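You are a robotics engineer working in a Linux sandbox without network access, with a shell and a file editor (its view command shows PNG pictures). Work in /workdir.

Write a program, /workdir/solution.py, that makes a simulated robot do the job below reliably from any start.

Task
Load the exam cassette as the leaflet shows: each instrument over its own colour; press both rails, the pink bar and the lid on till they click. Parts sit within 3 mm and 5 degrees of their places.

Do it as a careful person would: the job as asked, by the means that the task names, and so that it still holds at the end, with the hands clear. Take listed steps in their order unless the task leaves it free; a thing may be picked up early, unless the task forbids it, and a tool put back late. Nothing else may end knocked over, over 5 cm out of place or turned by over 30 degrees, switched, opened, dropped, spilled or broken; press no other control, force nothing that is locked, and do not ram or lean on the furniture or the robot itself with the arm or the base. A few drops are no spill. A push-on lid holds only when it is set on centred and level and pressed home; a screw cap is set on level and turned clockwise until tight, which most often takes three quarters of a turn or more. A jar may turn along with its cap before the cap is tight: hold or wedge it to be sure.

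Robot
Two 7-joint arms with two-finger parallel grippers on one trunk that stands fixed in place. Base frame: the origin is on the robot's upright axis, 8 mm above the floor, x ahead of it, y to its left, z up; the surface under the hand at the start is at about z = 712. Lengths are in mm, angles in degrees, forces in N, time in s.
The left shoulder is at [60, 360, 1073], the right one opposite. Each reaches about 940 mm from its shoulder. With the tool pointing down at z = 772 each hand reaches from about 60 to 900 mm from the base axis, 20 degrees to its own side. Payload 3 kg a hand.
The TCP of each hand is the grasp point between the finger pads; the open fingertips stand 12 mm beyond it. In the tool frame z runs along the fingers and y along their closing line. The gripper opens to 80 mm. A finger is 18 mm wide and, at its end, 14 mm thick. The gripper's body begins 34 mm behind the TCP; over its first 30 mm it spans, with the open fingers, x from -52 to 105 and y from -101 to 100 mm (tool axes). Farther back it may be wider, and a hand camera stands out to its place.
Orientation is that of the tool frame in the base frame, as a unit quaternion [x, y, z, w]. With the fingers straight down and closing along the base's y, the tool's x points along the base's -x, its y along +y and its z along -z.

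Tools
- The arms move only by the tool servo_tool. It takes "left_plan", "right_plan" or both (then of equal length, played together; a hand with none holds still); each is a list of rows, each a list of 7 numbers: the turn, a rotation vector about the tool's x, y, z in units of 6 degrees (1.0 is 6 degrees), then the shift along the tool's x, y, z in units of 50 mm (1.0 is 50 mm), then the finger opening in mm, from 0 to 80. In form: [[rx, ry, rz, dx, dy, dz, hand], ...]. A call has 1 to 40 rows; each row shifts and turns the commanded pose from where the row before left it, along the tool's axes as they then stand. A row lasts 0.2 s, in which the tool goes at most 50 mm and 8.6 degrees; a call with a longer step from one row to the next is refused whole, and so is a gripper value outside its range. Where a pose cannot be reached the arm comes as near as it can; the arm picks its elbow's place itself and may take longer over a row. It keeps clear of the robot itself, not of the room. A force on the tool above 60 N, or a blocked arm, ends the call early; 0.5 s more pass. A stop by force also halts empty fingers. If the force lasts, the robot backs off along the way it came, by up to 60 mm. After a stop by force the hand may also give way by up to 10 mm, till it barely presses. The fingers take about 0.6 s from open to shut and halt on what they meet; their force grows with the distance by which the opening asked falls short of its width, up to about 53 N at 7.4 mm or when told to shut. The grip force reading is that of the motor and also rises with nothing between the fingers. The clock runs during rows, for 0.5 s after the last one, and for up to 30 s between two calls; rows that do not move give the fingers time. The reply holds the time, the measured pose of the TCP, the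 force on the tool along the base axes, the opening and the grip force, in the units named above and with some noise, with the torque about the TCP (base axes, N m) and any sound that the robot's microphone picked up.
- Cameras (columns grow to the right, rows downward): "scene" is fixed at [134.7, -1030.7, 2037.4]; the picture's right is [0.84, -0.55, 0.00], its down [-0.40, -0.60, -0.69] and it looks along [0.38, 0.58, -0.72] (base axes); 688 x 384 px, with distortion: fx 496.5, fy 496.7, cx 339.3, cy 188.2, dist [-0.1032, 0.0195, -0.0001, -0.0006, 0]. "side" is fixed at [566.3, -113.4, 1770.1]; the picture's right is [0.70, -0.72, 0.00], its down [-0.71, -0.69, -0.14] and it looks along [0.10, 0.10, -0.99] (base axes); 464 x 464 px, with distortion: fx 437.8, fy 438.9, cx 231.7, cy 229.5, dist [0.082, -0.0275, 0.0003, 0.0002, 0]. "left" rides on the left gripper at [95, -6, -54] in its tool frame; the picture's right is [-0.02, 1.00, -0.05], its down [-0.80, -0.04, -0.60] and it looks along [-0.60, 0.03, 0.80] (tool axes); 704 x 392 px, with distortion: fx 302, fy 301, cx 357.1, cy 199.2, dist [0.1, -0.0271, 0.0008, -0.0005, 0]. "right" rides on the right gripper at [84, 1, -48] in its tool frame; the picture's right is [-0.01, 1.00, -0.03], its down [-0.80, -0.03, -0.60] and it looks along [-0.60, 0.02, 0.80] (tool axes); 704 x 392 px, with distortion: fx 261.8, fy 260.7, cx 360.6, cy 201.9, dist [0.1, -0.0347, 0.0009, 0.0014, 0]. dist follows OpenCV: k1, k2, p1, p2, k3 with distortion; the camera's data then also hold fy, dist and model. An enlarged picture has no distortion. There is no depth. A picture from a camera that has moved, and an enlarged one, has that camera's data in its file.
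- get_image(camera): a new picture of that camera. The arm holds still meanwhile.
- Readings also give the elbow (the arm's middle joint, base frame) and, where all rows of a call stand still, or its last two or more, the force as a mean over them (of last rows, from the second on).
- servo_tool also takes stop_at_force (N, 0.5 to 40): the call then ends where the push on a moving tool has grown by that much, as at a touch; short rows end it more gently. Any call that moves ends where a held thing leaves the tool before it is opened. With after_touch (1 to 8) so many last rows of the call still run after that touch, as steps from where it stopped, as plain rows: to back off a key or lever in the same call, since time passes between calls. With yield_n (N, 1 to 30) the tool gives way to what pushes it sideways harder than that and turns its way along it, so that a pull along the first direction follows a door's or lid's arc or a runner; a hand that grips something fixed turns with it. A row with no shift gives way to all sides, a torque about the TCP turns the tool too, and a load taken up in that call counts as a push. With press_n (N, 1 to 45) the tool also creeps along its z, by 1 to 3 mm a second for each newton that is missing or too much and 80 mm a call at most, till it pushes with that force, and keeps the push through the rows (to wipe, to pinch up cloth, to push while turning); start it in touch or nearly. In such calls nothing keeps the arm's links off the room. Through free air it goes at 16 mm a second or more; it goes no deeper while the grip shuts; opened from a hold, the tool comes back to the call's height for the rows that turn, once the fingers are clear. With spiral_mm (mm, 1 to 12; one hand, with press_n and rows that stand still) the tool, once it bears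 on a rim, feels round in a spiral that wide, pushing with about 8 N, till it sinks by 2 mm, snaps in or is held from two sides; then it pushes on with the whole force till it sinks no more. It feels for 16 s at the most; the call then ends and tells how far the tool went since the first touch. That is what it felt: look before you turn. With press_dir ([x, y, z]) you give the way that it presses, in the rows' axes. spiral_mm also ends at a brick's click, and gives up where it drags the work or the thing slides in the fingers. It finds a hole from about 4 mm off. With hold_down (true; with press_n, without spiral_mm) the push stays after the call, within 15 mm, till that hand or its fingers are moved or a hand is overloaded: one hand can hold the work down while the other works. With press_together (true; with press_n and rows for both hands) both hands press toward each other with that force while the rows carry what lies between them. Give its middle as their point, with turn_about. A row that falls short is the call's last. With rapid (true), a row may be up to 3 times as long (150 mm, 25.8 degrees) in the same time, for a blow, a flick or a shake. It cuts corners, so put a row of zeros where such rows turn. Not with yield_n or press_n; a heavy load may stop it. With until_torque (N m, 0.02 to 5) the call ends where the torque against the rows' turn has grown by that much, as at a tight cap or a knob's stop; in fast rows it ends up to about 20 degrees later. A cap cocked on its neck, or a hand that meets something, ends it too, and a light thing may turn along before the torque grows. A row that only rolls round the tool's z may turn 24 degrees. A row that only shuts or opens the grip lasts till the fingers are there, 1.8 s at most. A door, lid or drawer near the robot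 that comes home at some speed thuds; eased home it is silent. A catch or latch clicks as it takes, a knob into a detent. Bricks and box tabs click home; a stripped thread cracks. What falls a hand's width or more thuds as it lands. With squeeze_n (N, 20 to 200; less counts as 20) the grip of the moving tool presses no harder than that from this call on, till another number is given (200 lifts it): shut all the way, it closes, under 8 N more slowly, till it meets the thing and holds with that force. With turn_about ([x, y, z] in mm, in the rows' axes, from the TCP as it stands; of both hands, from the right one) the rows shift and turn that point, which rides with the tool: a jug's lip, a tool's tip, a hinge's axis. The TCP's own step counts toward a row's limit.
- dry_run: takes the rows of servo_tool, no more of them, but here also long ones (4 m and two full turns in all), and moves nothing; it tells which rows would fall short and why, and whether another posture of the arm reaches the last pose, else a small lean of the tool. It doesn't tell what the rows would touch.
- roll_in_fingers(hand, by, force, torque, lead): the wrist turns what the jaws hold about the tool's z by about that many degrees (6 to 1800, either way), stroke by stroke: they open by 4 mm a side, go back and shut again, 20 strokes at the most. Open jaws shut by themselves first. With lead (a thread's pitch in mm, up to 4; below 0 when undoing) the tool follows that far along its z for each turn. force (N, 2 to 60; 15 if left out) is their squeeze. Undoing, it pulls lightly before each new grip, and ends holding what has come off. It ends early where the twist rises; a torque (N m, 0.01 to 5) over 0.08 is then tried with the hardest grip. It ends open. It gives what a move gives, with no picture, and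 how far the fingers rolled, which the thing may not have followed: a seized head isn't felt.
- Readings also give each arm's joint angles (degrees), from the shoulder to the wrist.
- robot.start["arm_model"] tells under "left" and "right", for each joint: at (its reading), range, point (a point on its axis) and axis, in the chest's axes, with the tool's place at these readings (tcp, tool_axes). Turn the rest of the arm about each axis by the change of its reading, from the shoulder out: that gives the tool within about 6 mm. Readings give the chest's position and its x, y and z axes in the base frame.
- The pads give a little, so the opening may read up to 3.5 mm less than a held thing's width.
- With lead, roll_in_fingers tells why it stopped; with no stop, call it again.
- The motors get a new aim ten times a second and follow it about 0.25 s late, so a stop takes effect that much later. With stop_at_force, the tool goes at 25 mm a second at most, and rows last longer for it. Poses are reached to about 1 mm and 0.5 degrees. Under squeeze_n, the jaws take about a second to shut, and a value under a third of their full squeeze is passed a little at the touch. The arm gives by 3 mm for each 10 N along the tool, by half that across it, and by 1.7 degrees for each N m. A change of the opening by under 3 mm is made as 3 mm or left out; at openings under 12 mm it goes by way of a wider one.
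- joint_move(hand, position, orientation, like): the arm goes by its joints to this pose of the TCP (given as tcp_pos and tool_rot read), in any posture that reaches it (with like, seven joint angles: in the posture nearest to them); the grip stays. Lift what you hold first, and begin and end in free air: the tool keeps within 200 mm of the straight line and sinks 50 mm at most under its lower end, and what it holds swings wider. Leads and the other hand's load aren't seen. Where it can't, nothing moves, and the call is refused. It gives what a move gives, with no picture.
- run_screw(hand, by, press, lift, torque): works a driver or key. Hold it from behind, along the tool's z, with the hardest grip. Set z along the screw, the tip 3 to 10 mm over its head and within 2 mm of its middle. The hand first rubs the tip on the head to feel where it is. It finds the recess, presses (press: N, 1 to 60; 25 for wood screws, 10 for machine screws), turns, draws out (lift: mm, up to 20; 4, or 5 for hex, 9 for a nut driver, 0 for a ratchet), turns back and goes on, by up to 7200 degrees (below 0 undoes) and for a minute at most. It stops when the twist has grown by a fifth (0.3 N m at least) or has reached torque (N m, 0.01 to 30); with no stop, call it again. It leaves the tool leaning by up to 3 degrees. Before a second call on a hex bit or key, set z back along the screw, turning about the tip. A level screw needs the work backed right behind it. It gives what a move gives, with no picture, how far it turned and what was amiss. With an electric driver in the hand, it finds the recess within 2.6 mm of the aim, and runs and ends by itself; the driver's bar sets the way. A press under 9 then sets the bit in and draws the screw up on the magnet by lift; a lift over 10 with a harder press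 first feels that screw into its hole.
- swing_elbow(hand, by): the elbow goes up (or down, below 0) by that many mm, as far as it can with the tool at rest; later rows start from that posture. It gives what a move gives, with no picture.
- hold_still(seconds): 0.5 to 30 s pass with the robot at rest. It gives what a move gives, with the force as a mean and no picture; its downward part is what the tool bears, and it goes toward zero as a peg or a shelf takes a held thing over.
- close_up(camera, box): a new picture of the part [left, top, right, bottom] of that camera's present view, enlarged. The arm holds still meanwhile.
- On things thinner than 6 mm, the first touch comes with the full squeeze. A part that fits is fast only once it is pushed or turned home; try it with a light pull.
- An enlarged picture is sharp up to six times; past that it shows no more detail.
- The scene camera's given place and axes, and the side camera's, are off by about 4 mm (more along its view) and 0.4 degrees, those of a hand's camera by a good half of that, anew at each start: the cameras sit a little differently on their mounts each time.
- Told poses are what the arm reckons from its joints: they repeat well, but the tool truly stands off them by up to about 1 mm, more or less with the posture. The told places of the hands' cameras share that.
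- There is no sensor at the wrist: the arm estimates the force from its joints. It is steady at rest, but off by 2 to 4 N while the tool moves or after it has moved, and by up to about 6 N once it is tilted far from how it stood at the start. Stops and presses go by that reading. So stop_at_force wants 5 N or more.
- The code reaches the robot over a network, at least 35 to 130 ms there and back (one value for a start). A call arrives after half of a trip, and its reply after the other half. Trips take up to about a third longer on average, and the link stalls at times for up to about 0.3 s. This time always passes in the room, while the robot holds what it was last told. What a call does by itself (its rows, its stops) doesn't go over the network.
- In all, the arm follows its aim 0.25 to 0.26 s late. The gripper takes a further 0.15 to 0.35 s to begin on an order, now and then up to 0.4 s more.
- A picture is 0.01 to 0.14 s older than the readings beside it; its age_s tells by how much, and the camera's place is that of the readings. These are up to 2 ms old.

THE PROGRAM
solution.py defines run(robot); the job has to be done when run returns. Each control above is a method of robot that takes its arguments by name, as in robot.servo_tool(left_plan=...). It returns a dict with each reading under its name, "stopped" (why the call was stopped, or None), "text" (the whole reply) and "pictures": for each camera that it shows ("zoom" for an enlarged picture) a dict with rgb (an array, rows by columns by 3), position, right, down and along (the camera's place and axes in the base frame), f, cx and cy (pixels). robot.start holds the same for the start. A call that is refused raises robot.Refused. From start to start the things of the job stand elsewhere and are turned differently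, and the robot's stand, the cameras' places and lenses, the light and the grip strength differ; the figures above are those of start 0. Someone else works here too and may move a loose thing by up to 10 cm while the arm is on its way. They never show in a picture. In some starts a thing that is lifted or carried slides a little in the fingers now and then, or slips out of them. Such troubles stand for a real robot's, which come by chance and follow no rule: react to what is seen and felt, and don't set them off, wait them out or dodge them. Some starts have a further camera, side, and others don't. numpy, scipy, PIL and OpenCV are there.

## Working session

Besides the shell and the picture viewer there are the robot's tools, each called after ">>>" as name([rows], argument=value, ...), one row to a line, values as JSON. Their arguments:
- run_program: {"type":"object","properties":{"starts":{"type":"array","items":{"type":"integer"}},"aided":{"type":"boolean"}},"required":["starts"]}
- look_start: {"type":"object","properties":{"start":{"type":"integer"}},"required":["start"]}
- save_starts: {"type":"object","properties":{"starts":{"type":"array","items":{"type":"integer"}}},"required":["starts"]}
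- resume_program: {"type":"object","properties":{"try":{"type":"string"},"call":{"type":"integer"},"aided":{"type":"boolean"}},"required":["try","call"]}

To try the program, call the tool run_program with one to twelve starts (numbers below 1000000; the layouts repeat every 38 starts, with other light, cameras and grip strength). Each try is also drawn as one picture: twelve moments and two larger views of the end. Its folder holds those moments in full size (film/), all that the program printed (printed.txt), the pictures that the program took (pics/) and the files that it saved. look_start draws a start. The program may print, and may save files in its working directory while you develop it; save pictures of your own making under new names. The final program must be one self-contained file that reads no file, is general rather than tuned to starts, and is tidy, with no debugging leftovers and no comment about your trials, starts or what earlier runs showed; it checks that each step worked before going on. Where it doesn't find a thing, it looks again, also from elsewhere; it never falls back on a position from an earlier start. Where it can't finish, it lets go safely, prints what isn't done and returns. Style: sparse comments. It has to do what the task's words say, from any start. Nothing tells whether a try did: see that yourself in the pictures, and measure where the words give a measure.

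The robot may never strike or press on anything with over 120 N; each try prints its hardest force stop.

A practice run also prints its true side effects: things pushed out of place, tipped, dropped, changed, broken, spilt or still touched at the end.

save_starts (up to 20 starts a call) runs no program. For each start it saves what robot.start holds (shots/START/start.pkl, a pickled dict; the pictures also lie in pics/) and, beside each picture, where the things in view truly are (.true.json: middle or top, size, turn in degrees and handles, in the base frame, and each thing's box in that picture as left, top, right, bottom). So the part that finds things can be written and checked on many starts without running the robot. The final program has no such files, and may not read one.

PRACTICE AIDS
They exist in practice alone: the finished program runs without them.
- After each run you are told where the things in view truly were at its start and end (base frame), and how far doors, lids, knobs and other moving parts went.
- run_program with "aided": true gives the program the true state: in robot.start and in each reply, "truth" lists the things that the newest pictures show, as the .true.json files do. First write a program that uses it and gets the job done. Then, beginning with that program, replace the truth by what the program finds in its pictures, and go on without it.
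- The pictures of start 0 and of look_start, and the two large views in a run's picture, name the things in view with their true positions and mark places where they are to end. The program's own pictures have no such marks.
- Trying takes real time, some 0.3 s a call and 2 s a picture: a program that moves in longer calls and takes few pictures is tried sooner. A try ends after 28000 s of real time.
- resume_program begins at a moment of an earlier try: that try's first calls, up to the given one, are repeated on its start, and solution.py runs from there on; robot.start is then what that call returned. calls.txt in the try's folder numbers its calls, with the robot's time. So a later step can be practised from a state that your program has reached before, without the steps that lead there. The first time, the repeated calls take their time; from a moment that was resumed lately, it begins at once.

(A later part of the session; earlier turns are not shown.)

```bash
cd /workdir; ls; ls src dev runs | head -120; wc -l src/*.py; cat mk.sh
```

```text
dev
mk.sh
old
out
pics
runs
shots
solution.py
src
start0
dev:
ba0.pkl
ba0.py
ba1.pkl
ba1.py
barend.py
base.py
blk.py
crop.py
debug.py
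e1.py
e2.py
e3.py
e4.py
e5.py
e6.py
ed.py
exp1.py
exp2.py
exp3.py
exp_base.py
geo.py
held.py
joints.py
lay.py
lib.py
m1.py
m2.py
m3.py
m4.py
m5.py
m6.py
mont.py
old9.py
pics.py
plan.py
plan2.py
press.py
reach.py
recal.py
refit.py
rep.py
resurvey.py
roll1.py
roll2.py
roll3.py
rolls.sh
seton.py
show.py
slide.py
state.py
summ.py
t1.py
t2.py
tipgeo.py
tips.py
tools.py
tr.sh
tum.py
x_ends.py
x_flip.py
x_roll.py
x_round.py
x_rub.py
x_servo.py

runs:
020_start20
020_start3
020_start34
020_start41
020_start45
020_start49
021_start4
021_start45
021_start49
021_start9
022_start49
023_start49
024_start20
024_start34
024_start40
024_start49
025_start46
025_start51
025_start53
025_start54
025_start57
025_start61
025_start66
025_start70
026_start49
026_start9
027_start38
027_start39
027_start51
027_start65
027_start66
027_start73
028_start38
028_start39
028_start66
028_start79
028_start80
028_start81
028_start82
028_start83
029_start49
030_start123
030_start124
030_start126
030_start128
030_start131
030_start132
030_start135
030_start136
030_start138
031_start126
032_start123
033_start139
  118 src/a_geom.py
   81 src/b_cam.py
  162 src/c_arm.py
  134 src/d_fit.py
  321 src/e_parts.py
   82 src/f_find.py
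  667 src/g_job.py
 1565 total
#!/bin/bash
cd /workdir
if [ "$1" = final ]; then cat src/*.py > solution.py; else cat src/*.py dev/debug.py "$@" > solution.py; fi
python3 -c "import ast;ast.parse(open('solution.py').read())" && wc -l solution.py
```

```bash
cd /workdir; cat src/a_geom.py src/b_cam.py src/c_arm.py src/d_fit.py
```

```text
"""Loads the exam cassette: two rails, eight instruments, the hold-down bar and the lid."""
import contextlib
import itertools
import re

import cv2
import numpy as np
from scipy.optimize import least_squares, linear_sum_assignment
from scipy.spatial.transform import Rotation

X, Y, Z = np.eye(3)


# ---------------------------------------------------------------- geometry

def first(items):
    return items[0]


def vec(*values):
    return np.array(values, float)


def norm(v):
    return np.linalg.norm(v, axis=-1)


def unit(v):
    return v / np.maximum(norm(v), 1e-9)[..., None]


def flat(v):
    return v * vec(1, 1, 0)


def turn(degrees):
    return Rotation.from_rotvec(degrees, degrees=True).as_matrix()


def turn_of(R):
    return Rotation.from_matrix(R).as_rotvec(degrees=True)


def heading(v):
    return np.degrees(np.arctan2(v[1], v[0]))


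def wrap(angle, period=360):
    return (angle + period / 2) % period - period / 2


def swing(a, b):
    """The shortest turn, as a rotation vector, that takes direction a to direction b."""
    axis = np.cross(a, b)
    return unit(axis) * np.degrees(np.arctan2(norm(axis), a @ b))


def grid(xs, ys, zs):
    return np.array(list(itertools.product(xs, ys, zs)), float)


def cloud(low, high, spacing=4):
    """Points all over the top and the bottom of a box."""
    xs, ys = (np.linspace(low[i], high[i], int((high[i] - low[i]) / spacing) + 2) for i in (0, 1))
    return grid(xs, ys, {low[2], high[2]})


def ring(x, y, radius):
    return [(x - radius * np.cos(a), y + radius * np.sin(a)) for a in np.linspace(0, 2 * np.pi, 17)]


def axes(x, z):
    """Axes with x as given and z as near to the given one as it can be."""
    y = unit(np.cross(z, x))
    return np.column_stack([unit(x), y, np.cross(unit(x), y)])


class Pose:
    def __init__(self, p=(0, 0, 0), R=None):
        self.p = np.array(p, float)
        self.R = np.eye(3) if R is None else R
        self.x, self.y, self.z = self.R.T

    def __call__(self, points):
        return np.asarray(points, float) @ self.R.T + self.p

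    def __mul__(self, other):
        return Pose(self(other.p), self.R @ other.R)

    def __add__(self, shift):
        return Pose(self.p + shift, self.R)

    def inv(self):
        return Pose(-self.p @ self.R, self.R.T)

    def local(self, points):
        return (points - self.p) @ self.R

    def nudged(self, six):
        return self * Pose(six[:3], turn(six[3:6]))

    def turned(self, degrees, about=None):
        about = self.p if about is None else about
        R = turn(degrees)
        return Pose(about + R @ (self.p - about), R @ self.R)


def level(p, yaw):
    return Pose(p, turn(Z * yaw))


def is_upright(pose):
    return pose.z[2] > 0.7


HALF_TURN = level((0, 0, 0), 180)


# ---------------------------------------------------------------- cameras

def told_pose(picture):
    axes = np.column_stack([picture["right"], picture["down"], picture["along"]])
    return Pose(picture["position"], Rotation.from_matrix(axes).as_matrix())


def to_pixels(lens, points):
    depth = np.maximum(points[..., 2], 1)
    x, y = points[..., 0] / depth, points[..., 1] / depth
    if "dist" in lens:
        k1, k2, p1, p2, k3 = lens["dist"]
        r = np.minimum(x * x + y * y, 3)
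        gain = 1 + r * (k1 + r * (k2 + r * k3))
        x, y = (x * gain + 2 * p1 * x * y + p2 * (r + 2 * x * x),
                y * gain + 2 * p2 * x * y + p1 * (r + 2 * y * y))
    return np.stack([lens["cx"] + lens["f"] * x, lens["cy"] + lens.get("fy", lens["f"]) * y], -1)


def balanced(rgb):
    """The picture scaled so that its prevailing light grey becomes (1, 1, 1)."""
    pixels = rgb[::4, ::4].reshape(-1, 3) + 1.0
    pixels = pixels[pixels.max(1) < 250] if (pixels.max(1) < 250).mean() > 0.2 else pixels
    pixels = pixels[pixels.min(1) >= np.percentile(pixels.min(1), 65)]
    tint = np.log(pixels / pixels[:, 1:2])
    grey = np.median(tint, 0)
    for width in (0.12, 0.08, 0.05):
        weight = np.exp(-(norm(tint - grey) / width) ** 2) + 1e-9
        grey = weight @ tint / weight.sum()
    return (rgb / (weight @ pixels / weight.sum())).astype(np.float32)


class View:
    """One picture, with the place of the camera and of the hand that carries it."""

    def __init__(self, picture, fix=None, tool=None, gap=80):
        self.lens, self.tool, self.gap = picture, tool, gap
        self.fix = np.zeros(6) if fix is None else fix
        self.told = told_pose(picture)
        self.rgb = cv2.GaussianBlur(balanced(picture["rgb"]), (0, 0), 0.7)
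        self.size = vec(*self.rgb.shape[1::-1])

    @property
    def pose(self):
        return self.told.nudged(self.fix)

    def project(self, points):
        return to_pixels(self.lens, self.pose.local(points))

    def shows(self, points, border=3):
        uv = self.project(points)
        ahead = self.pose.local(points)[..., 2] > 10
        return ahead & (uv >= border).all(-1) & (uv < self.size - border - 1).all(-1)

    def sample(self, uv):
        maps = np.atleast_2d(uv[..., 0]).astype(np.float32), np.atleast_2d(uv[..., 1]).astype(np.float32)
        colours = cv2.remap(self.rgb, *maps, cv2.INTER_LINEAR, borderMode=cv2.BORDER_REPLICATE)
        return colours.reshape(*uv.shape[:-1], 3)

    def colour_at(self, points):
        return np.where(self.shows(points, 0)[..., None], self.sample(self.project(points)), 1)


class Camera:
    def __init__(self, robot, name, tool):
        self.robot, self.name = robot, name
        self.lens = robot.start["pictures"][name]
        self.mount = tool.inv() * told_pose(self.lens)
        self.fix = np.zeros(6)

    def shoot(self, tool, gap, points=None):
        """A new view, enlarged to the given points if there are any."""
        if points is None:
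            return View(self.robot.get_image(camera=self.name)["pictures"][self.name], self.fix, tool, gap)
        uv = to_pixels(self.lens, (tool * self.mount).nudged(self.fix).local(points))
        size = vec(*self.lens["rgb"].shape[1::-1]) - 1
        low = np.clip(uv.min(0), 0, size - 60)
        corners = [int(v) for v in (*low, *np.clip(uv.max(0), low + 60, size))]
        return View(self.robot.close_up(camera=self.name, box=corners)["pictures"]["zoom"], self.fix, tool, gap)


# ---------------------------------------------------------------- arms

TIP = 12.2
FACING_DOWN = turn(X * 180)
HAND = [((-32, -101, -110), (32, 101, -34)), ((-52, -25, -110), (112, 25, -34))]
HAND_CORNERS = np.vstack([grid(*zip(*block)) for block in HAND])


class Stuck(Exception):
    pass


class Mishap(Exception):
    """A step went wrong in a way that calls for another look and another try."""


def aim(yaw, direction=-Z):
    """Tool axes with the fingers along direction; at yaw 0 the camera is on the robot's side."""
    return turn(swing(-Z, unit(direction))) @ turn(Z * (yaw + 180)) @ FACING_DOWN


def clearance(tool, points, opening=None):
    """About how far the hand, with its fingers if an opening is given, stays from the nearest of the points."""
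    points = tool.local(points)
    points[:, 1] = abs(points[:, 1])
    blocks = [box(*block) for block in HAND] + (finger(opening) if opening else [])
    return min((points @ block[:, :3].T - block[:, 3]).max(1).min() for block in blocks)


class Arm:
    STRETCH = 712
    WRIST_BACK, WRIST_ASIDE = 207, 88
    STRONGEST_PRESS, GIVE = 45, 0.3
    UPRIGHT = [0, -15, 0, 150, 0, 40, 0]

    def __init__(self, robot, side):
        self.robot, self.side = robot, side
        self.sign = 1 if side == "left" else -1
        self.shoulder = vec(*robot.start["chest position"]) + robot.start["arm_model"][side]["point"][0]
        self.rest = Pose((450, 450 * self.sign, 950), aim(0))
        self.opening, self.load, self.hold, self.clicked = 80, None, None, False
        self.read(robot.start)
        self.camera = Camera(robot, side, self.pose)

    def read(self, reply):
        side = self.side
        self.pose = Pose(reply[side + "_tcp_pos"], Rotation.from_quat(reply[side + "_tool_rot"]).as_matrix())
        self.gap, self.stopped = reply[side + "_finger_gap"], reply["stopped"]
        self.wound_up = max(abs(angle) for angle in reply[side + "_joint angles"][0:5:2]) > 100
        for sound in re.findall("snap|click|pop", "".join(re.findall("heard:.*", reply["text"]))):
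            self.clicked = sound != "pop"

    def shoot(self, points=None):
        return self.camera.shoot(self.pose, self.gap, points)

    def outward(self, p):
        return unit(flat(p - self.shoulder))

    def twist(self, pose):
        """The lean of the tool, its yaw within the wrist's range, and how far that is from mid-range."""
        lean = swing(-Z, pose.z)
        middle = heading(self.outward(pose.p - pose.z * self.WRIST_BACK)) - 45 * self.sign
        off = wrap(heading(-turn(-lean) @ pose.x) - middle)
        return lean, middle + off, abs(off)

    def strain(self, pose):
        """How awkward a tool pose is for this arm; infinite if it is out of reach."""
        to_shoulder = pose.local(self.shoulder) + Z * self.WRIST_BACK
        slack = self.STRETCH - np.hypot(to_shoulder[2], norm(to_shoulder[:2]) - self.WRIST_ASIDE)
        twist = self.twist(pose)[2] if slack > 0 else 180
        return max(0, 1 - slack / 16) * 3 + (twist / 150) ** 4 if twist < 152 else np.inf

    def view_pose(self, target, distance, yaw, floor, lean=0):
        """The least awkward tool pose whose camera sees target, with its strain."""
        sight = self.camera.mount.p + distance * turn(-Y * 31) @ Z
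        options = []
        for extra in range(0, 50, 5):
            R = aim(yaw, self.outward(target) * np.tan(np.radians(lean + extra)) - Z)
            pose = self.raised(Pose(target - R @ sight, R), floor)
            options.append((self.strain(pose) + extra / 10, pose))
        return min(options, key=first)

    def raised(self, pose, floor):
        outline = [HAND_CORNERS, grid((-9, 9), (-self.opening / 2 - 15, self.opening / 2 + 15), [TIP])]
        if self.load:
            outline.append(self.hold(self.load.hull))
        return pose + Z * max(0, floor - pose(np.vstack(outline))[:, 2].min())

    def path(self, a, b, step):
        (lean0, yaw0, _), (lean1, yaw1, _) = self.twist(a), self.twist(b)
        count = int(max(norm(b.p - a.p) / step, np.hypot(norm(lean1 - lean0), yaw1 - yaw0) / 6.5)) + 1
        return [Pose(a.p + t * (b.p - a.p), turn(lean0 + t * (lean1 - lean0)) @ aim(yaw0 + t * (yaw1 - yaw0)))
                for t in np.arange(1, count + 1) / count]

    def follow(self, poses, **options):
        steps = [a.inv() * b for a, b in zip([self.pose, *poses], poses)]
        rows = [[float(v) for v in (*turn_of(step.R) / 6, *step.p / 50, self.opening)] for step in steps]
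        for start in range(0, len(rows), 40):
            self.read(self.robot.servo_tool(**{self.side + "_plan": rows[start:start + 40]}, **options))
            if self.stopped:
                break
        if self.load and (self.gap < 4 or "left the tool" in (self.stopped or "")):
            part, self.load = self.load, None
            part.pose = level((*(self.pose * self.hold).p[:2], part.pose.p[2]), heading((self.pose * self.hold).x))
            raise Mishap(f"the {part.name} slipped out")

    def move(self, pose, step=15):
        self.follow(self.path(self.pose, pose, step) + [pose])

    def travel(self, pose, floor):
        """Goes to pose, with the hand and its load above floor on the way."""
        up, over = self.raised(self.pose, floor), self.raised(pose, floor)
        across = [self.raised(p, floor) for p in self.path(up, over, 25 if self.load else 36)]
        self.follow(self.path(self.pose, up, 15) + [up] + across + self.path(over, pose, 15) + [pose])
        if self.stopped or norm(self.pose.p - pose.p) > 8:
            raise Mishap(f"the {self.side} arm fell short")

    def park(self, floor):
        """Goes out of the other arm's way and brings the elbow back upright."""
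        with contextlib.suppress(Mishap):
            self.travel(self.rest, floor)
        with contextlib.suppress(self.robot.Refused):
            self.read(self.robot.joint_move(hand=self.side, position=self.rest.p.tolist(), like=self.UPRIGHT,
                                            orientation=Rotation.from_matrix(self.rest.R).as_quat().tolist()))

    def settle(self, pose, within=0.4):
        """Homes in on pose. The arm ignores tiny steps, so each correction goes by way of a larger one."""
        for attempt in range(16):
            shift, degrees = pose.p - self.pose.p, turn_of(pose.R @ self.pose.R.T)
            askew = abs(degrees[2]) > within or norm(degrees) > 0.6
            if attempt and not askew and abs(shift @ pose.y) < within and norm(shift) < 0.8:
                return
            gain = 1 if attempt < 2 else 0.4
            goal = self.pose.turned(degrees * gain * askew) + shift * gain
            detour = goal.turned(Z * 1.4 * askew) + Z * (3 + max(0, -shift[2]))
            self.follow(self.path(self.pose, detour, 30) + [goal] * 3)

    def feel(self, pose, step=5):
        """Goes toward pose until something pushes back; tells how far from it the tool ends."""
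        way = unit(pose.p - self.pose.p)
        self.follow(self.path(self.pose, pose, step), stop_at_force=7)
        return (pose.p - self.pose.p) @ way

    def press(self, force):
        """Pushes down. The arm bends outward under load, so the push is aimed inward to come out straight."""
        way = unit(-Z - 0.3 * self.outward(self.pose.p))
        if force > self.STRONGEST_PRESS:
            self.follow([self.pose + way * (force - self.STRONGEST_PRESS) * self.GIVE * t for t in (0.3, 0.6, 1, 1, 1, 1)])
        else:
            self.follow([self.pose] * 10, press_n=force, press_dir=(way @ self.pose.R).tolist())

    def fingers(self, opening, squeeze=200):
        self.opening, self.load = min(opening, 80), None
        self.follow([self.pose] * 3, squeeze_n=squeeze)

    def carry(self, part, pose):
        """Notes that the fingers have shut on the part at pose, which centres it between them."""
        hold = self.pose.inv() * pose
        hold = hold.turned(swing(hold.x, unit(hold.x * vec(1, 0, 1))))
        self.load, self.hold, self.clicked = part, hold + -Y * hold.p[1], False


# ---------------------------------------------------------------- fitting shapes to pictures

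def line(a, b, outward, count, kind=0):
    """Edge samples between a and b, as rows of point, tangent, outward direction and kind."""
    a, b = vec(*a), vec(*b)
    points = a + (np.arange(count)[:, None] + 0.5) / count * (b - a)
    return np.hstack([points, np.tile([*unit(b - a), *outward, kind], (count, 1))])


def frame(centre, a, b, counts, kind=0, sense=1):
    """Edge samples round a level rectangle with half sides a and b."""
    c, rows = vec(*centre), []
    for s in (-1, 1):
        rows.append(line(c + vec(-0.85 * a, s * b, 0), c + vec(0.85 * a, s * b, 0), Y * s * sense, counts[0], kind))
        rows.append(line(c + vec(s * a, -0.85 * b, 0), c + vec(s * a, 0.85 * b, 0), X * s * sense, counts[1], kind))
    return np.vstack(rows)


def box(low, high):
    """A convex block, as rows (normal, offset) of its faces."""
    return np.column_stack([np.vstack([np.eye(3), -np.eye(3)]), [*high, *-vec(*low)]])


def hidden(blocks, eye, points, beyond=1.0):
    """Which of the sight lines from eye to points pass through a block."""
    result = np.zeros(len(points), bool)
    for block in blocks:
        rate = (points - eye) @ block[:, :3].T
        t = (block[:, 3] - block[:, :3] @ eye) / np.where(abs(rate) < 1e-9, 1e-9, rate)
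        enter = np.where(rate <= -1e-9, t, 0).max(1)
        leave = np.where(rate > -1e-9, t, beyond).min(1)
        result |= enter < np.minimum(leave, beyond) - 1e-4
    return result


def finger(opening):
    """The blocks of the finger on the tool's +y side."""
    y = opening / 2
    taper = [*unit(vec(0, 1, 0.55)), unit(vec(0, 1, 0.55)) @ vec(0, y + 15, -6)]
    return [box((-9, y - 0.7, -7), (9, y + 15, TIP)), np.vstack([box((-11, y + 6, -45), (11, y + 27, -5)), taper])]


def in_sight(view, points, covers=()):
    """Which points the view shows, given the fingers and covers, a list of (blocks, pose)."""
    if view.tool is not None:
        blocks = [block + vec(0, 0, 0, 0.7) for block in finger(view.gap)]
        covers = [*covers, (blocks, view.tool), (blocks, view.tool * HALF_TURN)]
    seen = view.shows(points)
    for blocks, pose in covers:
        seen &= ~hidden(blocks, pose.local(view.pose.p), pose.local(points))
    return seen


class Match:
    """Where one view shows the edges of a shape, sought within window mm of their places."""

    def __init__(self, view, shape, pose, window, covers=(), offset=Pose()):
        pose = pose * offset
        edges = shape.edges(pose.local(view.pose.p), pose.R[2])
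        edges = edges[in_sight(view, pose(edges[:, :3]), covers)]
        self.view, self.points, self.kind = view, offset(edges[:, :3]), edges[:, 9].astype(int)
        places = pose(edges[:, :3])
        uv = view.project(places)
        self.normal = unit(view.project(places + edges[:, 3:6] @ pose.R.T * 0.2) - uv)[:, ::-1] * vec(1, -1)
        outward = view.project(places + edges[:, 6:9] @ pose.R.T * 0.2) - uv
        self.normal *= np.where((outward * self.normal).sum(1) < 0, -1, 1)[:, None]
        self.pixel = view.pose.local(places)[:, 2] / view.lens["f"]
        self.target, self.found = uv, np.zeros(len(uv), bool)
        if len(uv):
            self.search(shape.contrast(view, pose), uv, window)

    def search(self, contrast, uv, window):
        span = np.maximum(window / self.pixel, 3)
        t = np.linspace(-1, 1, 2 * int(np.clip(span.max() * 1.2, 10, 45)) + 1)
        offsets = t * span[:, None]
        normal = self.normal[:, None]
        spots = uv[:, None] + offsets[..., None] * normal
        inner, outer = self.view.sample(spots - 1.5 * normal), self.view.sample(spots + 1.5 * normal)
        strength = contrast(inner, outer, self.kind, window <= 1)
        best = (strength * (1 - 0.4 * t * t)).argmax(1)[:, None]
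        peak = np.take_along_axis(strength, best, 1)
        weight = np.clip(strength - 0.6 * peak, 0, None) * (abs(offsets - np.take_along_axis(offsets, best, 1)) < 4)
        shift = (weight * offsets).sum(1) / (weight.sum(1) + 1e-9)
        self.target = uv + shift[:, None] * self.normal
        self.found = (peak[:, 0] > 0.04) & (abs(t[best[:, 0]]) < 0.99)

    def misses(self, pose, scale=1.0):
        gaps = self.view.project(pose(self.points * scale)) - self.target
        return ((gaps * self.normal).sum(1) * self.pixel)[self.found]


def all_misses(matches, pose, scale=1.0):
    return np.concatenate([match.misses(pose, scale) for match in matches])


def solve(misses, x, give, width):
    """Robust Gauss-Newton steps; give is how far each unknown is expected to be from zero."""
    for _ in range(4):
        r = misses(x)
        J = np.column_stack([(misses(x + step) - r) / 1e-3 for step in np.eye(len(x)) * 1e-3])
        w = 0.5 / (1 + (r / width) ** 2) ** 2
        x = x - np.linalg.solve(J.T @ (J * w[:, None]) + np.diag(give ** -2.0), J.T @ (w * r) + x * give ** -2.0)
    return x


def agreement(matches, pose):
    """The share of the visible edges that the views show at their places."""
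    hits = sum((abs(m.misses(pose)) < np.maximum(0.5, m.pixel[m.found])).sum() for m in matches)
    return hits / max(sum(len(m.found) for m in matches), 20)


def match_all(shape, pose, views, window, covers=()):
    covers = [*covers, *shape.covers(pose)] if hasattr(shape, "covers") else covers
    return [Match(view, member, pose, window, covers, offset) for view in views for member, offset in shape.members]


def fit(shape, poses, views, give, covers=(), enough=0.8, windows=(6, 4, 2.5, 1.5, 0.8)):
    """The pose at which the views show the shape best, sought from each of poses, and how well they do."""
    best, most = None, 0
    for pose in poses:
        upright = Pose(pose.p, axes(pose.x, Z))
        roll, x = upright.inv() * pose, np.zeros(6)
        for window in windows:
            matches = match_all(shape, pose, views, window, covers)
            x = solve(lambda v: all_misses(matches, upright.nudged(v) * roll), x, vec(*give), window * 0.6)
            pose = upright.nudged(x) * roll
        share = agreement(matches, pose)
        if share > most + 0.02:
            best, most = pose, share
        if most >= enough:
            break
    return best, most
```

```bash
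cd /workdir; cat src/e_parts.py src/f_find.py
```

```text
# ---------------------------------------------------------------- the kit (mm at scale 1)

COLOURS = {"red": (0.90, 0.24, 0.26), "orange": (1.20, 0.70, 0.28), "yellow": (1.25, 1.10, 0.28),
           "green": (0.35, 0.85, 0.50), "blue": (0.32, 0.58, 1.10), "purple": (0.70, 0.48, 1.00),
           "black": (0.20, 0.20, 0.21), "white": (1.25, 1.25, 1.27)}
PALETTE = np.array(list(COLOURS.values()))
WORKING_ENDS = {"red": (1.6, ring(74.8, 0, 8.7)),
                "orange": (2.1, [(66.5, 0), (72, -2.9), (78.3, -1.8), (78.9, 3)]),
                "yellow": (2.1, [(67.5, 0), (78.3, -3.8)]),
                "green": (2.1, [(63.3, 0), (69.9, 1.9), (77.5, -2.7)]),
                "blue": (2.1, [(64.5, 0), (70.6, -3), (76.6, -0.2), *ring(76.6, -0.2, 1.1)]),
                "purple": (2.1, [(65.2, 0), (70.7, 2.6), (75.2, -3), *ring(75.2, -3, 1.1)]),
                "black": (2.1, [(69.2, 0), (76.5, -3), *ring(76.5, -3, 1.1)]),
                "white": (1.2, [(66, 0), (66, 2), (79, 2), (79, -2), (66, -2), (66, 0)])}
SLOTS = (np.arange(8) - 3.5) * 24
RAIL_Y, FLOOR, RIM = 42.5, 4.0, 38.0


class Marks:
    """Edges on a surface; steps gives, for each kind, the change of colour toward the inside."""

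    def __init__(self, rows, scale=1.0, steps=None):
        self.rows, self.steps = np.vstack(rows), steps
        self.rows[:, :3] *= scale

    def edges(self, eye, up):
        return self.rows

    def contrast(self, view, pose):
        if self.steps is None:
            return lambda inner, outer, kind, fine: norm(inner - outer)
        return lambda inner, outer, kind, fine: ((inner - outer) * unit(self.steps)[kind][:, None]).sum(-1)


class Slots(Marks):
    def edges(self, eye, up):
        return self.rows[((eye - self.rows[:, :3]) * self.rows[:, 6:9]).sum(1) > -8]


def finger_pads(gap):
    rows = []
    for s in (-1, 1):
        y = s * (gap / 2 + vec(1.5, 7, 8, 8.7, 9.8))
        rows += [line((8.7, y[4], -4), (8.7, y[4], 6), Y * s, 14), line((-6, y[3], -5.6), (6, y[3], -5.6), Y * s, 10),
                 line((8.7, y[0], 9.5), (8.7, y[2], 9.5), Z, 8), line((-8.7, y[0], -5.6), (-8.7, y[1], -5.6), -Z, 8)]
    return Marks(rows, steps=-np.ones((1, 3)))


class Part:
    """A part, known by the coloured body that the fingers take: they close along its y, and its z is up."""
    OUTLINE, LIT_OUTLINE, CREASE = range(3)
    shades, tolerance, plain = (0.35, 1.35), 0.17, 0.75
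    rolls = (0,)
    turns = (Pose(), HALF_TURN)
    squeeze, play, distance, drop = 200, 14, 240, 0
    clicks, clicked, pressed = True, False, False
    pose = origin = seat = None

    def __init__(self, scale, seats):
        self.scale = scale
        self.half = vec(*self.size) * scale
        self.stand = self.half[2]
        self.seats = [level(vec(*place) * scale, yaw) for *place, yaw in seats]
        self.members = [(self, Pose())]
        self.hull = cloud(-self.half, self.half)

    def off_colour(self, rgb, colour=None, shades=None):
        colour = self.colour if colour is None else colour
        shade = np.clip(rgb @ colour / (colour @ colour), *(shades or self.shades))
        return norm(rgb - shade[..., None] * colour)

    def likeness(self, rgb, colour=None):
        return np.exp(-(self.off_colour(rgb, colour) / (self.tolerance * norm(rgb) + 0.03)) ** 2)

    def spine(self, pose):
        return pose(np.outer(np.linspace(-0.9, 0.9, 41), self.half * (self.half == self.half.max())))

    def contrast(self, view, pose):
        body = view.colour_at(self.spine(pose))
        body = body[self.likeness(body) > 0.2]
        colour = unit(np.median(body, 0)) * np.percentile(norm(body), 75) if len(body) > 5 else self.colour

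        def contrast(inner, outer, kind, fine):
            outlines = [self.off_colour(outer, colour, shades) - self.off_colour(inner, colour, shades) * (1 if fine else 1.6)
                        for shades in (self.shades, (0.85, 1.5))]
            strength = np.choose(kind[:, None], [*outlines, (inner - outer)[..., 1]])
            return strength if fine else strength * (self.likeness(inner, colour) > 0.3)
        return contrast

    def settled(self, pose):
        """The plainest of the poses in which the part looks the same."""
        return pose * HALF_TURN if self.pose is not None and pose.x @ self.pose.x < 0 else pose

    def grasps(self, pose, holds):
        """Ways to take the part from above, as (cost, tool pose, width), the plainest first."""
        face = max((pose.z, -pose.z, pose.y, -pose.y), key=lambda normal: normal[2])
        width, height = self.half[1:] if abs(face @ pose.z) > 0.5 else self.half[:0:-1]
        roll = swing(face, axes(pose.x, Z)[:, 2])
        options = []
        for share, way, tilt, (rank, hold) in itertools.product((0, 0.35, 0.7, 1) if norm(roll) > 4 else (1,), (1, -1),
                                                                range(-42, 43, 7), enumerate(holds)):
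            over = Pose(pose.p, axes(pose.x * way, turn(roll * share) @ face))
            grip = Pose((hold * self.scale, 0, TIP - min(self.depth, height - 2)), FACING_DOWN @ turn(Y * tilt))
            options.append((max(tilt / 10, -tilt / 6) + 0.6 * rank + share * norm(roll) / 8, over * grip, 2 * width))
        return sorted(options, key=first)


class Prism(Part):
    """A body made of convex outlines in x and z, drawn out along y."""
    rounding, samples_across = 0, 3

    def __init__(self, scale, seats):
        super().__init__(scale, seats)
        outline, pieces = self.profile()
        w = self.half[1] - self.rounding
        self.blocks = []
        for piece in pieces:
            corners, normals = self.sides(piece)
            faces = np.column_stack([normals, (corners * normals).sum(1)])
            self.blocks.append(np.vstack([faces, [*Y, w], [*-Y, w]]) - vec(0, 0, 0, 0.1))
        rows = []
        corners, normals = self.sides(outline)
        for a, b, n, before in zip(corners, np.roll(corners, -1, 0), normals, np.roll(normals, 1, 0)):
            runs = [(a + Y * w * s, b + Y * w * s, Y * s) for s in (-1, 1)]
            if np.cross(n, before) @ Y > 0:
                runs.append((a - Y * w, a + Y * w, before))
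            for start, end, other in runs:
                count = self.samples_across if other is before else int(norm(end - start) / 5) + 1
                samples = line(start, end, unit(n + other), count)
                rows.append(np.hstack([samples, np.tile([*n, *other], (len(samples), 1))]))
        self.rows = np.vstack(rows)

    def profile(self):
        outline = vec((-1, -1), (1, -1), (1, 1), (-1, 1)) * (self.half[::2] - self.rounding)
        return outline, [outline]

    @staticmethod
    def sides(outline):
        corners = np.insert(np.array(outline, float), 1, 0, axis=1)
        return corners, unit(np.cross(Y, np.roll(corners, -1, 0) - corners))

    def edges(self, eye, up):
        """The outline, and the creases where a face lit from above meets a shaded one."""
        points, tangent, outward = self.rows[:, :3], self.rows[:, 3:6], self.rows[:, 6:9]
        faces = self.rows[:, 10:].reshape(-1, 2, 3)
        light = faces @ up
        facing = np.where(light < -0.25, -1, np.einsum("nfc,nc->nf", faces, unit(eye - points)))
        aside = unit(np.cross(points - eye, tangent))
        aside *= np.sign((aside * outward).sum(1))[:, None]
        lit = light[np.arange(len(light)), facing.argmax(1)] > 0.5
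        rim = facing.prod(1) < 0
        free = rim & ~hidden(self.blocks, eye, points + 0.6 * aside, 9)
        step = light[:, 0] - light[:, 1]
        keep = np.where(rim, free | lit, (facing.min(1) > 0.15) & (abs(step) > 0.35))
        keep &= ~hidden(self.blocks, eye, points)
        places = points + self.rounding * np.where(rim[:, None], aside, outward)
        darker = np.where(rim[:, None], aside, (faces[:, 1] - faces[:, 0]) * np.sign(step)[:, None])
        kind = np.where(free, np.where(lit, self.LIT_OUTLINE, self.OUTLINE), self.CREASE)
        return np.column_stack([places, tangent, darker, kind])[keep]


class Rail(Prism):
    name, colour, size = "rail", vec(0.14, 0.72, 0.72), (103, 6, 9.5)
    rolls = (0, 90, -90, 115, -115, 180)
    depth, holds = 5, (0, 24, -24, 48, -48, 72, -72)

    def __init__(self, scale):
        super().__init__(scale, [(0, y, FLOOR + 9.5, 0) for y in (RAIL_Y, -RAIL_Y)])

    def profile(self):
        notch = vec((7, 9.5), (4, 5.5), (4, 0.5), (-4, 0.5), (-4, 5.5), (-7, 9.5))
        top = np.vstack([[(103, 0.5), (103, 5.5), (103, 9.5)], *[notch + (x, 0) for x in SLOTS[::-1]],
                         [(-103, 9.5), (-103, 5.5), (-103, 0.5)]]) * self.scale
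        foot = vec((-103, -9.5), (103, -9.5)) * self.scale
        return [*foot, *top[2:-2]], [[*foot, top[0], top[-1]], *top.reshape(-1, 6, 2)]


class Bar(Prism):
    name, colour, size = "pink bar", vec(1.1, 0.62, 0.82), (103, 7, 5.5)
    rounding, samples_across, tolerance, rolls = 1.2, 20, 0.13, (0, 90, 25, -25)
    depth, holds, plain = 2.5, (32, 45, 0), 0.92

    def __init__(self, scale):
        super().__init__(scale, [(0, 0, 29.5, 0)])

    def edges(self, eye, up):
        rows = super().edges(eye, up)
        return rows[(rows[:, 9] != self.CREASE) | (abs(rows[:, 3]) > 0.5)]

    def settled(self, pose):
        return super().settled(pose.turned(pose.x * 180) if pose.z[2] < 0 else pose)


class Lid(Prism):
    name, colour, size = "lid", vec(0.42, 0.70, 0.62), (7, 28, 9)
    rounding, samples_across, tolerance, play = 2.5, 10, 0.11, 20
    depth, holds = 6.5, (0,)

    def __init__(self, scale):
        super().__init__(scale, [(0, 0, RIM + 12, 90)])
        slots = [frame((x, y, -9), 26.7, 2.8, (5, 2)) for x in (-49.8, 49.8) for y in np.arange(-88, 89, 16)]
        self.members.append((Slots(slots, scale), Pose()))
        self.stand = 19 * scale
        self.hull = np.vstack([self.hull, cloud(vec(-96.5, -110.5, -19) * scale, vec(96.5, 110.5, -9) * scale, 10)])


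class Instrument(Part):
    size = (33.8, 5.8, 5.8)
    squeeze, play, distance, clicks = 30, 7, 160, False
    depth, holds, turns = 3, (0, 16, -16), (Pose(),)
    tumbles = shoves = 0

    def __init__(self, scale, colour, slot):
        super().__init__(scale, [(slot, 0, FLOOR + 13.4, 90)])
        self.name, self.colour = colour + " instrument", vec(*COLOURS[colour]) * (1.6 if colour == "black" else 1)
        self.shades = {"white": (0.72, 1.4), "black": (0.12, 1.12)}.get(colour, (0.45, 1.3))
        self.drop = 24 if abs(slot) == SLOTS[-1] else 8
        self.wire, outline = WORKING_ENDS[colour]
        self.end = np.insert(vec((56, 0), *outline), 2, 0, axis=1) * scale
        self.period = 180 if colour in ("red", "white") else 360
        shaft = vec(78, 3, 3) * scale
        self.blocks = [box(-self.half, self.half), box(-shaft, shaft)]
        self.hull = np.vstack([self.hull, cloud(-shaft, shaft)])

    def edges(self, eye, up):
        length, radius, _ = self.half
        toward = unit(eye * vec(0, 1, 1))
        aside = np.cross(X, toward)
        rows = []
        for s in (-1, 1):
            rim = radius * unit(s * aside + toward * radius / norm(eye[1:]))
            rows.append(line(rim - X * length * 0.8, rim + X * length * 0.8, s * aside, 30))
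            end = X * s * length + toward * radius * 0.62
            shoulder = X * s * length * 0.83 + toward * radius
            end = max(end, shoulder, key=lambda point: s * unit(point - eye)[0])
            rows.append(line(end - aside * 1.5, end + aside * 1.5, X * s, 10))
        return np.vstack(rows)

    def settled(self, pose):
        return super().settled(Pose(pose.p, axes(pose.x, Z)))

    def slide(self, views, pose):
        """How far along its axis from pose the views show the handle's ends, and how clearly they do."""
        cue = unit(self.colour - (self.colour.mean() if np.ptp(self.colour) > 0.1 else 0.6))
        shifts, steps, weights = np.arange(-18, 18.1, 0.25), [], []
        for view in views:
            eye = pose.local(view.pose.p)
            rows = self.edges(eye, Z)
            rows = rows[abs(rows[:, 6]) > 0.5]
            inner, outer = (pose((rows[:, :3] + rows[:, 6:9] * s)[:, None] + shifts[:, None] * X) for s in (-1, 1))
            steps.append((view.colour_at(inner) - view.colour_at(outer)) @ cue * (view.shows(inner) & view.shows(outer)))
            weights.append((1 - unit(rows[:, :3] - eye)[:, 0] ** 2) ** 2)
        step = np.average(np.vstack(steps), 0, np.concatenate(weights))
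        clearness = np.convolve(step, np.ones(7) / 7, "same") * (1 - (shifts / 28) ** 2)
        shift = shifts[clearness.argmax()]
        return shift * (1 if abs(shift) > 3.5 else min(1, 2.5 * np.max(weights))), clearness.max()

    def roll(self, views, pose):
        """How far about its axis from pose the views show the working end turned, and how clearly they do."""
        rolls, scores = np.arange(0, self.period, 5), 0
        for view in views:
            eye = pose.local(view.pose.p)
            plane = axes(X, eye)
            xs, ys = np.arange(57, 88, 1 / 8), np.arange(-13, 13, 1 / 8)
            tile = view.colour_at(pose(xs[:, None] * X + ys[:, None, None] * plane[:, 1]))
            detail = np.tanh(norm(cv2.GaussianBlur(tile, (0, 0), 1) - cv2.GaussianBlur(tile, (0, 0), 2.2)) / 0.05)
            detail = cv2.morphologyEx(detail, cv2.MORPH_CLOSE, np.ones((10, 1)))
            matches = []
            for roll in rolls:
                rays = (self.end @ turn(X * -roll) - eye) @ plane
                points = (eye @ plane - rays * (eye @ plane)[2] / rays[:, 2:])[:, :2] - (60, -10)
                drawn = cv2.polylines(np.zeros((160, 200), np.uint8), [np.int32(points * 128)], False, 255,
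                                      round(self.wire * 8), cv2.LINE_AA, 4)
                matches.append(cv2.matchTemplate(detail, np.float32(drawn), cv2.TM_CCOEFF_NORMED).max(0))
            scores = scores + np.array(matches) / len(views)
        return wrap(rolls[scores.max(1).argmax()], self.period), scores.max()

    def bedded(self, views, seat):
        """The instrument's pose, if the views show bare metal in both its notches and its handle between them."""
        necks = np.array([view.colour_at(seat(grid((-46, -43, -40, 40, 43, 46), [0], [2]) * self.scale)) for view in views])
        metal = (necks[..., 0] > 0.65 * necks[..., 1]).reshape(-1, 3).sum(1).min() >= 2
        coloured = min(np.median(self.likeness(view.colour_at(self.spine(seat)))) for view in views) > 0.1
        shift, clearness = self.slide(views, seat)
        return seat + seat.x * shift if metal and coloured and clearness > 0.05 and abs(shift) < 3.2 else None


class Cassette:
    """The open cassette with what has been put into it. Its origin is under the middle of its floor."""

    def __init__(self, pose, scale, order):
        self.pose, self.scale, self.order = pose, scale, order
        self.contents = []
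        a, b, h = vec(107, 93, RIM) * scale
        sides = [((-a, -b, 0), (a, 3 - b, h)), ((-a, b - 3, 0), (a, b, h)), ((-a, -b, 0), (3 - a, b, h)),
                 ((a - 3, -b, 0), (a, b, h)), ((-a, -10, 0), (12 - a, 10, h - 6)), ((a - 12, -10, 0), (a, 10, h - 6))]
        self.blocks = [box(*side) for side in sides]
        self.hull = np.vstack([cloud((*low[:2], high[2]), high) for low, high in sides])

    def rim(self):
        return self.pose(self.hull)

    def filling(self):
        return self.pose(np.vstack([Z * FLOOR] + [part.seat(part.hull) for part in self.contents]))

    def is_free(self, place):
        return all(norm(flat(part.seat.p - place)) > 5 for part in self.contents)

    @property
    def members(self):
        rows = [frame((x, 0, FLOOR), 8.05, 27.05, (2, 7), i) for i, x in enumerate(SLOTS) if self.is_free(X * x * self.scale)]
        for y in (-RAIL_Y, RAIL_Y):
            if self.is_free(Y * y * self.scale):
                rows += [frame((0, y, FLOOR), 93, 6.4, (14, 1), 8), frame((0, y, FLOOR), 90.8, 4.2, (14, 1), 8, -1)]
        steps = np.vstack([PALETTE[self.order] - vec(0.70, 0.73, 0.77), vec(-0.6, -0.1, -0.1)])
        printed = [(Marks(rows, self.scale, steps), Pose())] if rows else []
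        return printed + [(part, part.seat) for part in self.contents if part.clicks]

    def covers(self, pose):
        return [(self.blocks, pose)] + [(part.blocks, pose * part.seat) for part in self.contents]


# ---------------------------------------------------------------- searching pictures

CELL = 2


def ground_map(view, centre, reach):
    """The view as seen from straight above, on the level of centre."""
    steps = np.arange(-reach, reach + 1, CELL)
    points = centre + steps[None, :, None] * X + steps[:, None, None] * Y
    seen = in_sight(view, points.reshape(-1, 3)).reshape(len(steps), -1, 1)
    return points, np.where(seen, view.colour_at(points), 1)


def crossing(views, points):
    """The point nearest to the sight lines from the views through the points, and its distance from them."""
    across = [np.eye(3) - np.outer(ray, ray) for ray in unit(np.array(points) - [view.pose.p for view in views])]
    point = np.linalg.lstsq(sum(across), sum(a @ p for a, p in zip(across, points)), rcond=None)[0]
    return point, max(norm(a @ (point - p)) for a, p in zip(across, points))


def spot_strip(view, centre, reach):
    """The empty cassette, if the view shows its row of eight colours."""
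    points, rgb = ground_map(view, centre + Z * FLOOR, reach)
    labels = (unit(rgb) @ unit(PALETTE[:7]).T).argmax(-1)
    blobs = []
    for label in range(6):
        _, _, stats, middles = cv2.connectedComponentsWithStats((labels == label).astype(np.uint8))
        areas = stats[:, cv2.CC_STAT_AREA] * CELL ** 2
        blobs += [points[0, 0] + vec(*middle, 0) * CELL for middle in middles[(areas > 350) & (areas < 1700)]]
    samples = SLOTS[:, None, None] * X + grid((-4, 4), (-20, 0, 20), [FLOOR])
    best, least = None, 0.33
    for (a, b), apart in itertools.product(itertools.permutations(blobs, 2), range(2, 8)):
        scale = norm(b - a) / (SLOTS[apart] - SLOTS[0])
        if b[1] > a[1] or not 0.75 < scale < 1.3:
            continue
        for slot in SLOTS[:8 - apart]:
            pose = level(a - unit(b - a) * slot * scale - Z * FLOOR, heading(b - a))
            colours = view.colour_at(pose(samples * scale))
            costs = norm(colours[:, :, None] * PALETTE.mean() / colours.mean() - PALETTE).mean(1)
            slots, order = linear_sum_assignment(costs)
            if costs[slots, order].mean() < least:
                best, least = Cassette(pose, scale, order), costs[slots, order].mean()
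    return best


def spot(view, part, centre, reach, count=3):
    """Level poses, with scores, at which the view shows a streak of the part's colour and size."""
    points, rgb = ground_map(view, centre, reach)
    like = part.likeness(rgb).astype(np.float32)
    _, width, length = np.sort(part.half)
    end, flank = int(length / CELL), int(round((2.2 * width - 2.5) / CELL))
    middle = ((len(like) - 1) / 2,) * 2
    scores, yaws = np.zeros_like(like), np.zeros_like(like)
    for yaw in np.arange(0, 180, 280 / length):
        matrix = cv2.getRotationMatrix2D(middle, yaw, 1)
        turned = cv2.warpAffine(like, matrix, like.shape)
        body, cap = cv2.blur(turned, (2 * end + 1, 3)), cv2.blur(turned, (7, 5))
        beside = (np.roll(body, flank, 0) + np.roll(body, -flank, 0)) / 2
        beyond = np.maximum(np.roll(cap, end + 5, 1), np.roll(cap, -end - 5, 1))
        score = cv2.warpAffine(body - beside - 0.4 * beyond, matrix, like.shape, flags=cv2.WARP_INVERSE_MAP)
        yaws[score > scores] = yaw
        scores = np.maximum(scores, score)
    found = []
    while len(found) < count and scores.max() > 0.12:
        peak = np.unravel_index(scores.argmax(), scores.shape)
        found.append((scores[peak], level(points[peak], yaws[peak] + 90 * (part.half[1] == length))))
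        scores[(abs(level(points[peak], yaws[peak]).local(points)) < (1.3 * length, 16, 1)).all(-1)] = 0
    return found


def guesses(part, views, centre, reach):
    """Rough poses of the part from the streaks that two views have in common."""
    pairs = itertools.product(*[spot(view, part, centre, reach) for view in views])
    for (_, a), (_, b) in sorted(pairs, key=lambda pair: sum(norm(pose.p - centre) / 100 - score for score, pose in pair)):
        b = b * HALF_TURN if a.x @ b.x < 0 else b
        middle, gap = crossing(views, [a.p, b.p])
        if gap < 12 and abs(middle[2] - centre[2]) < 45 and a.x @ b.x > 0.85:
            back, front = (crossing(views, [a(X * x), b(X * x)])[0] for x in (-part.half[0], part.half[0]))
            for roll, along in itertools.product(part.rolls, (a.x + b.x, front - back)):
                yield Pose(middle, axes(along, Z) @ turn(X * roll))
```

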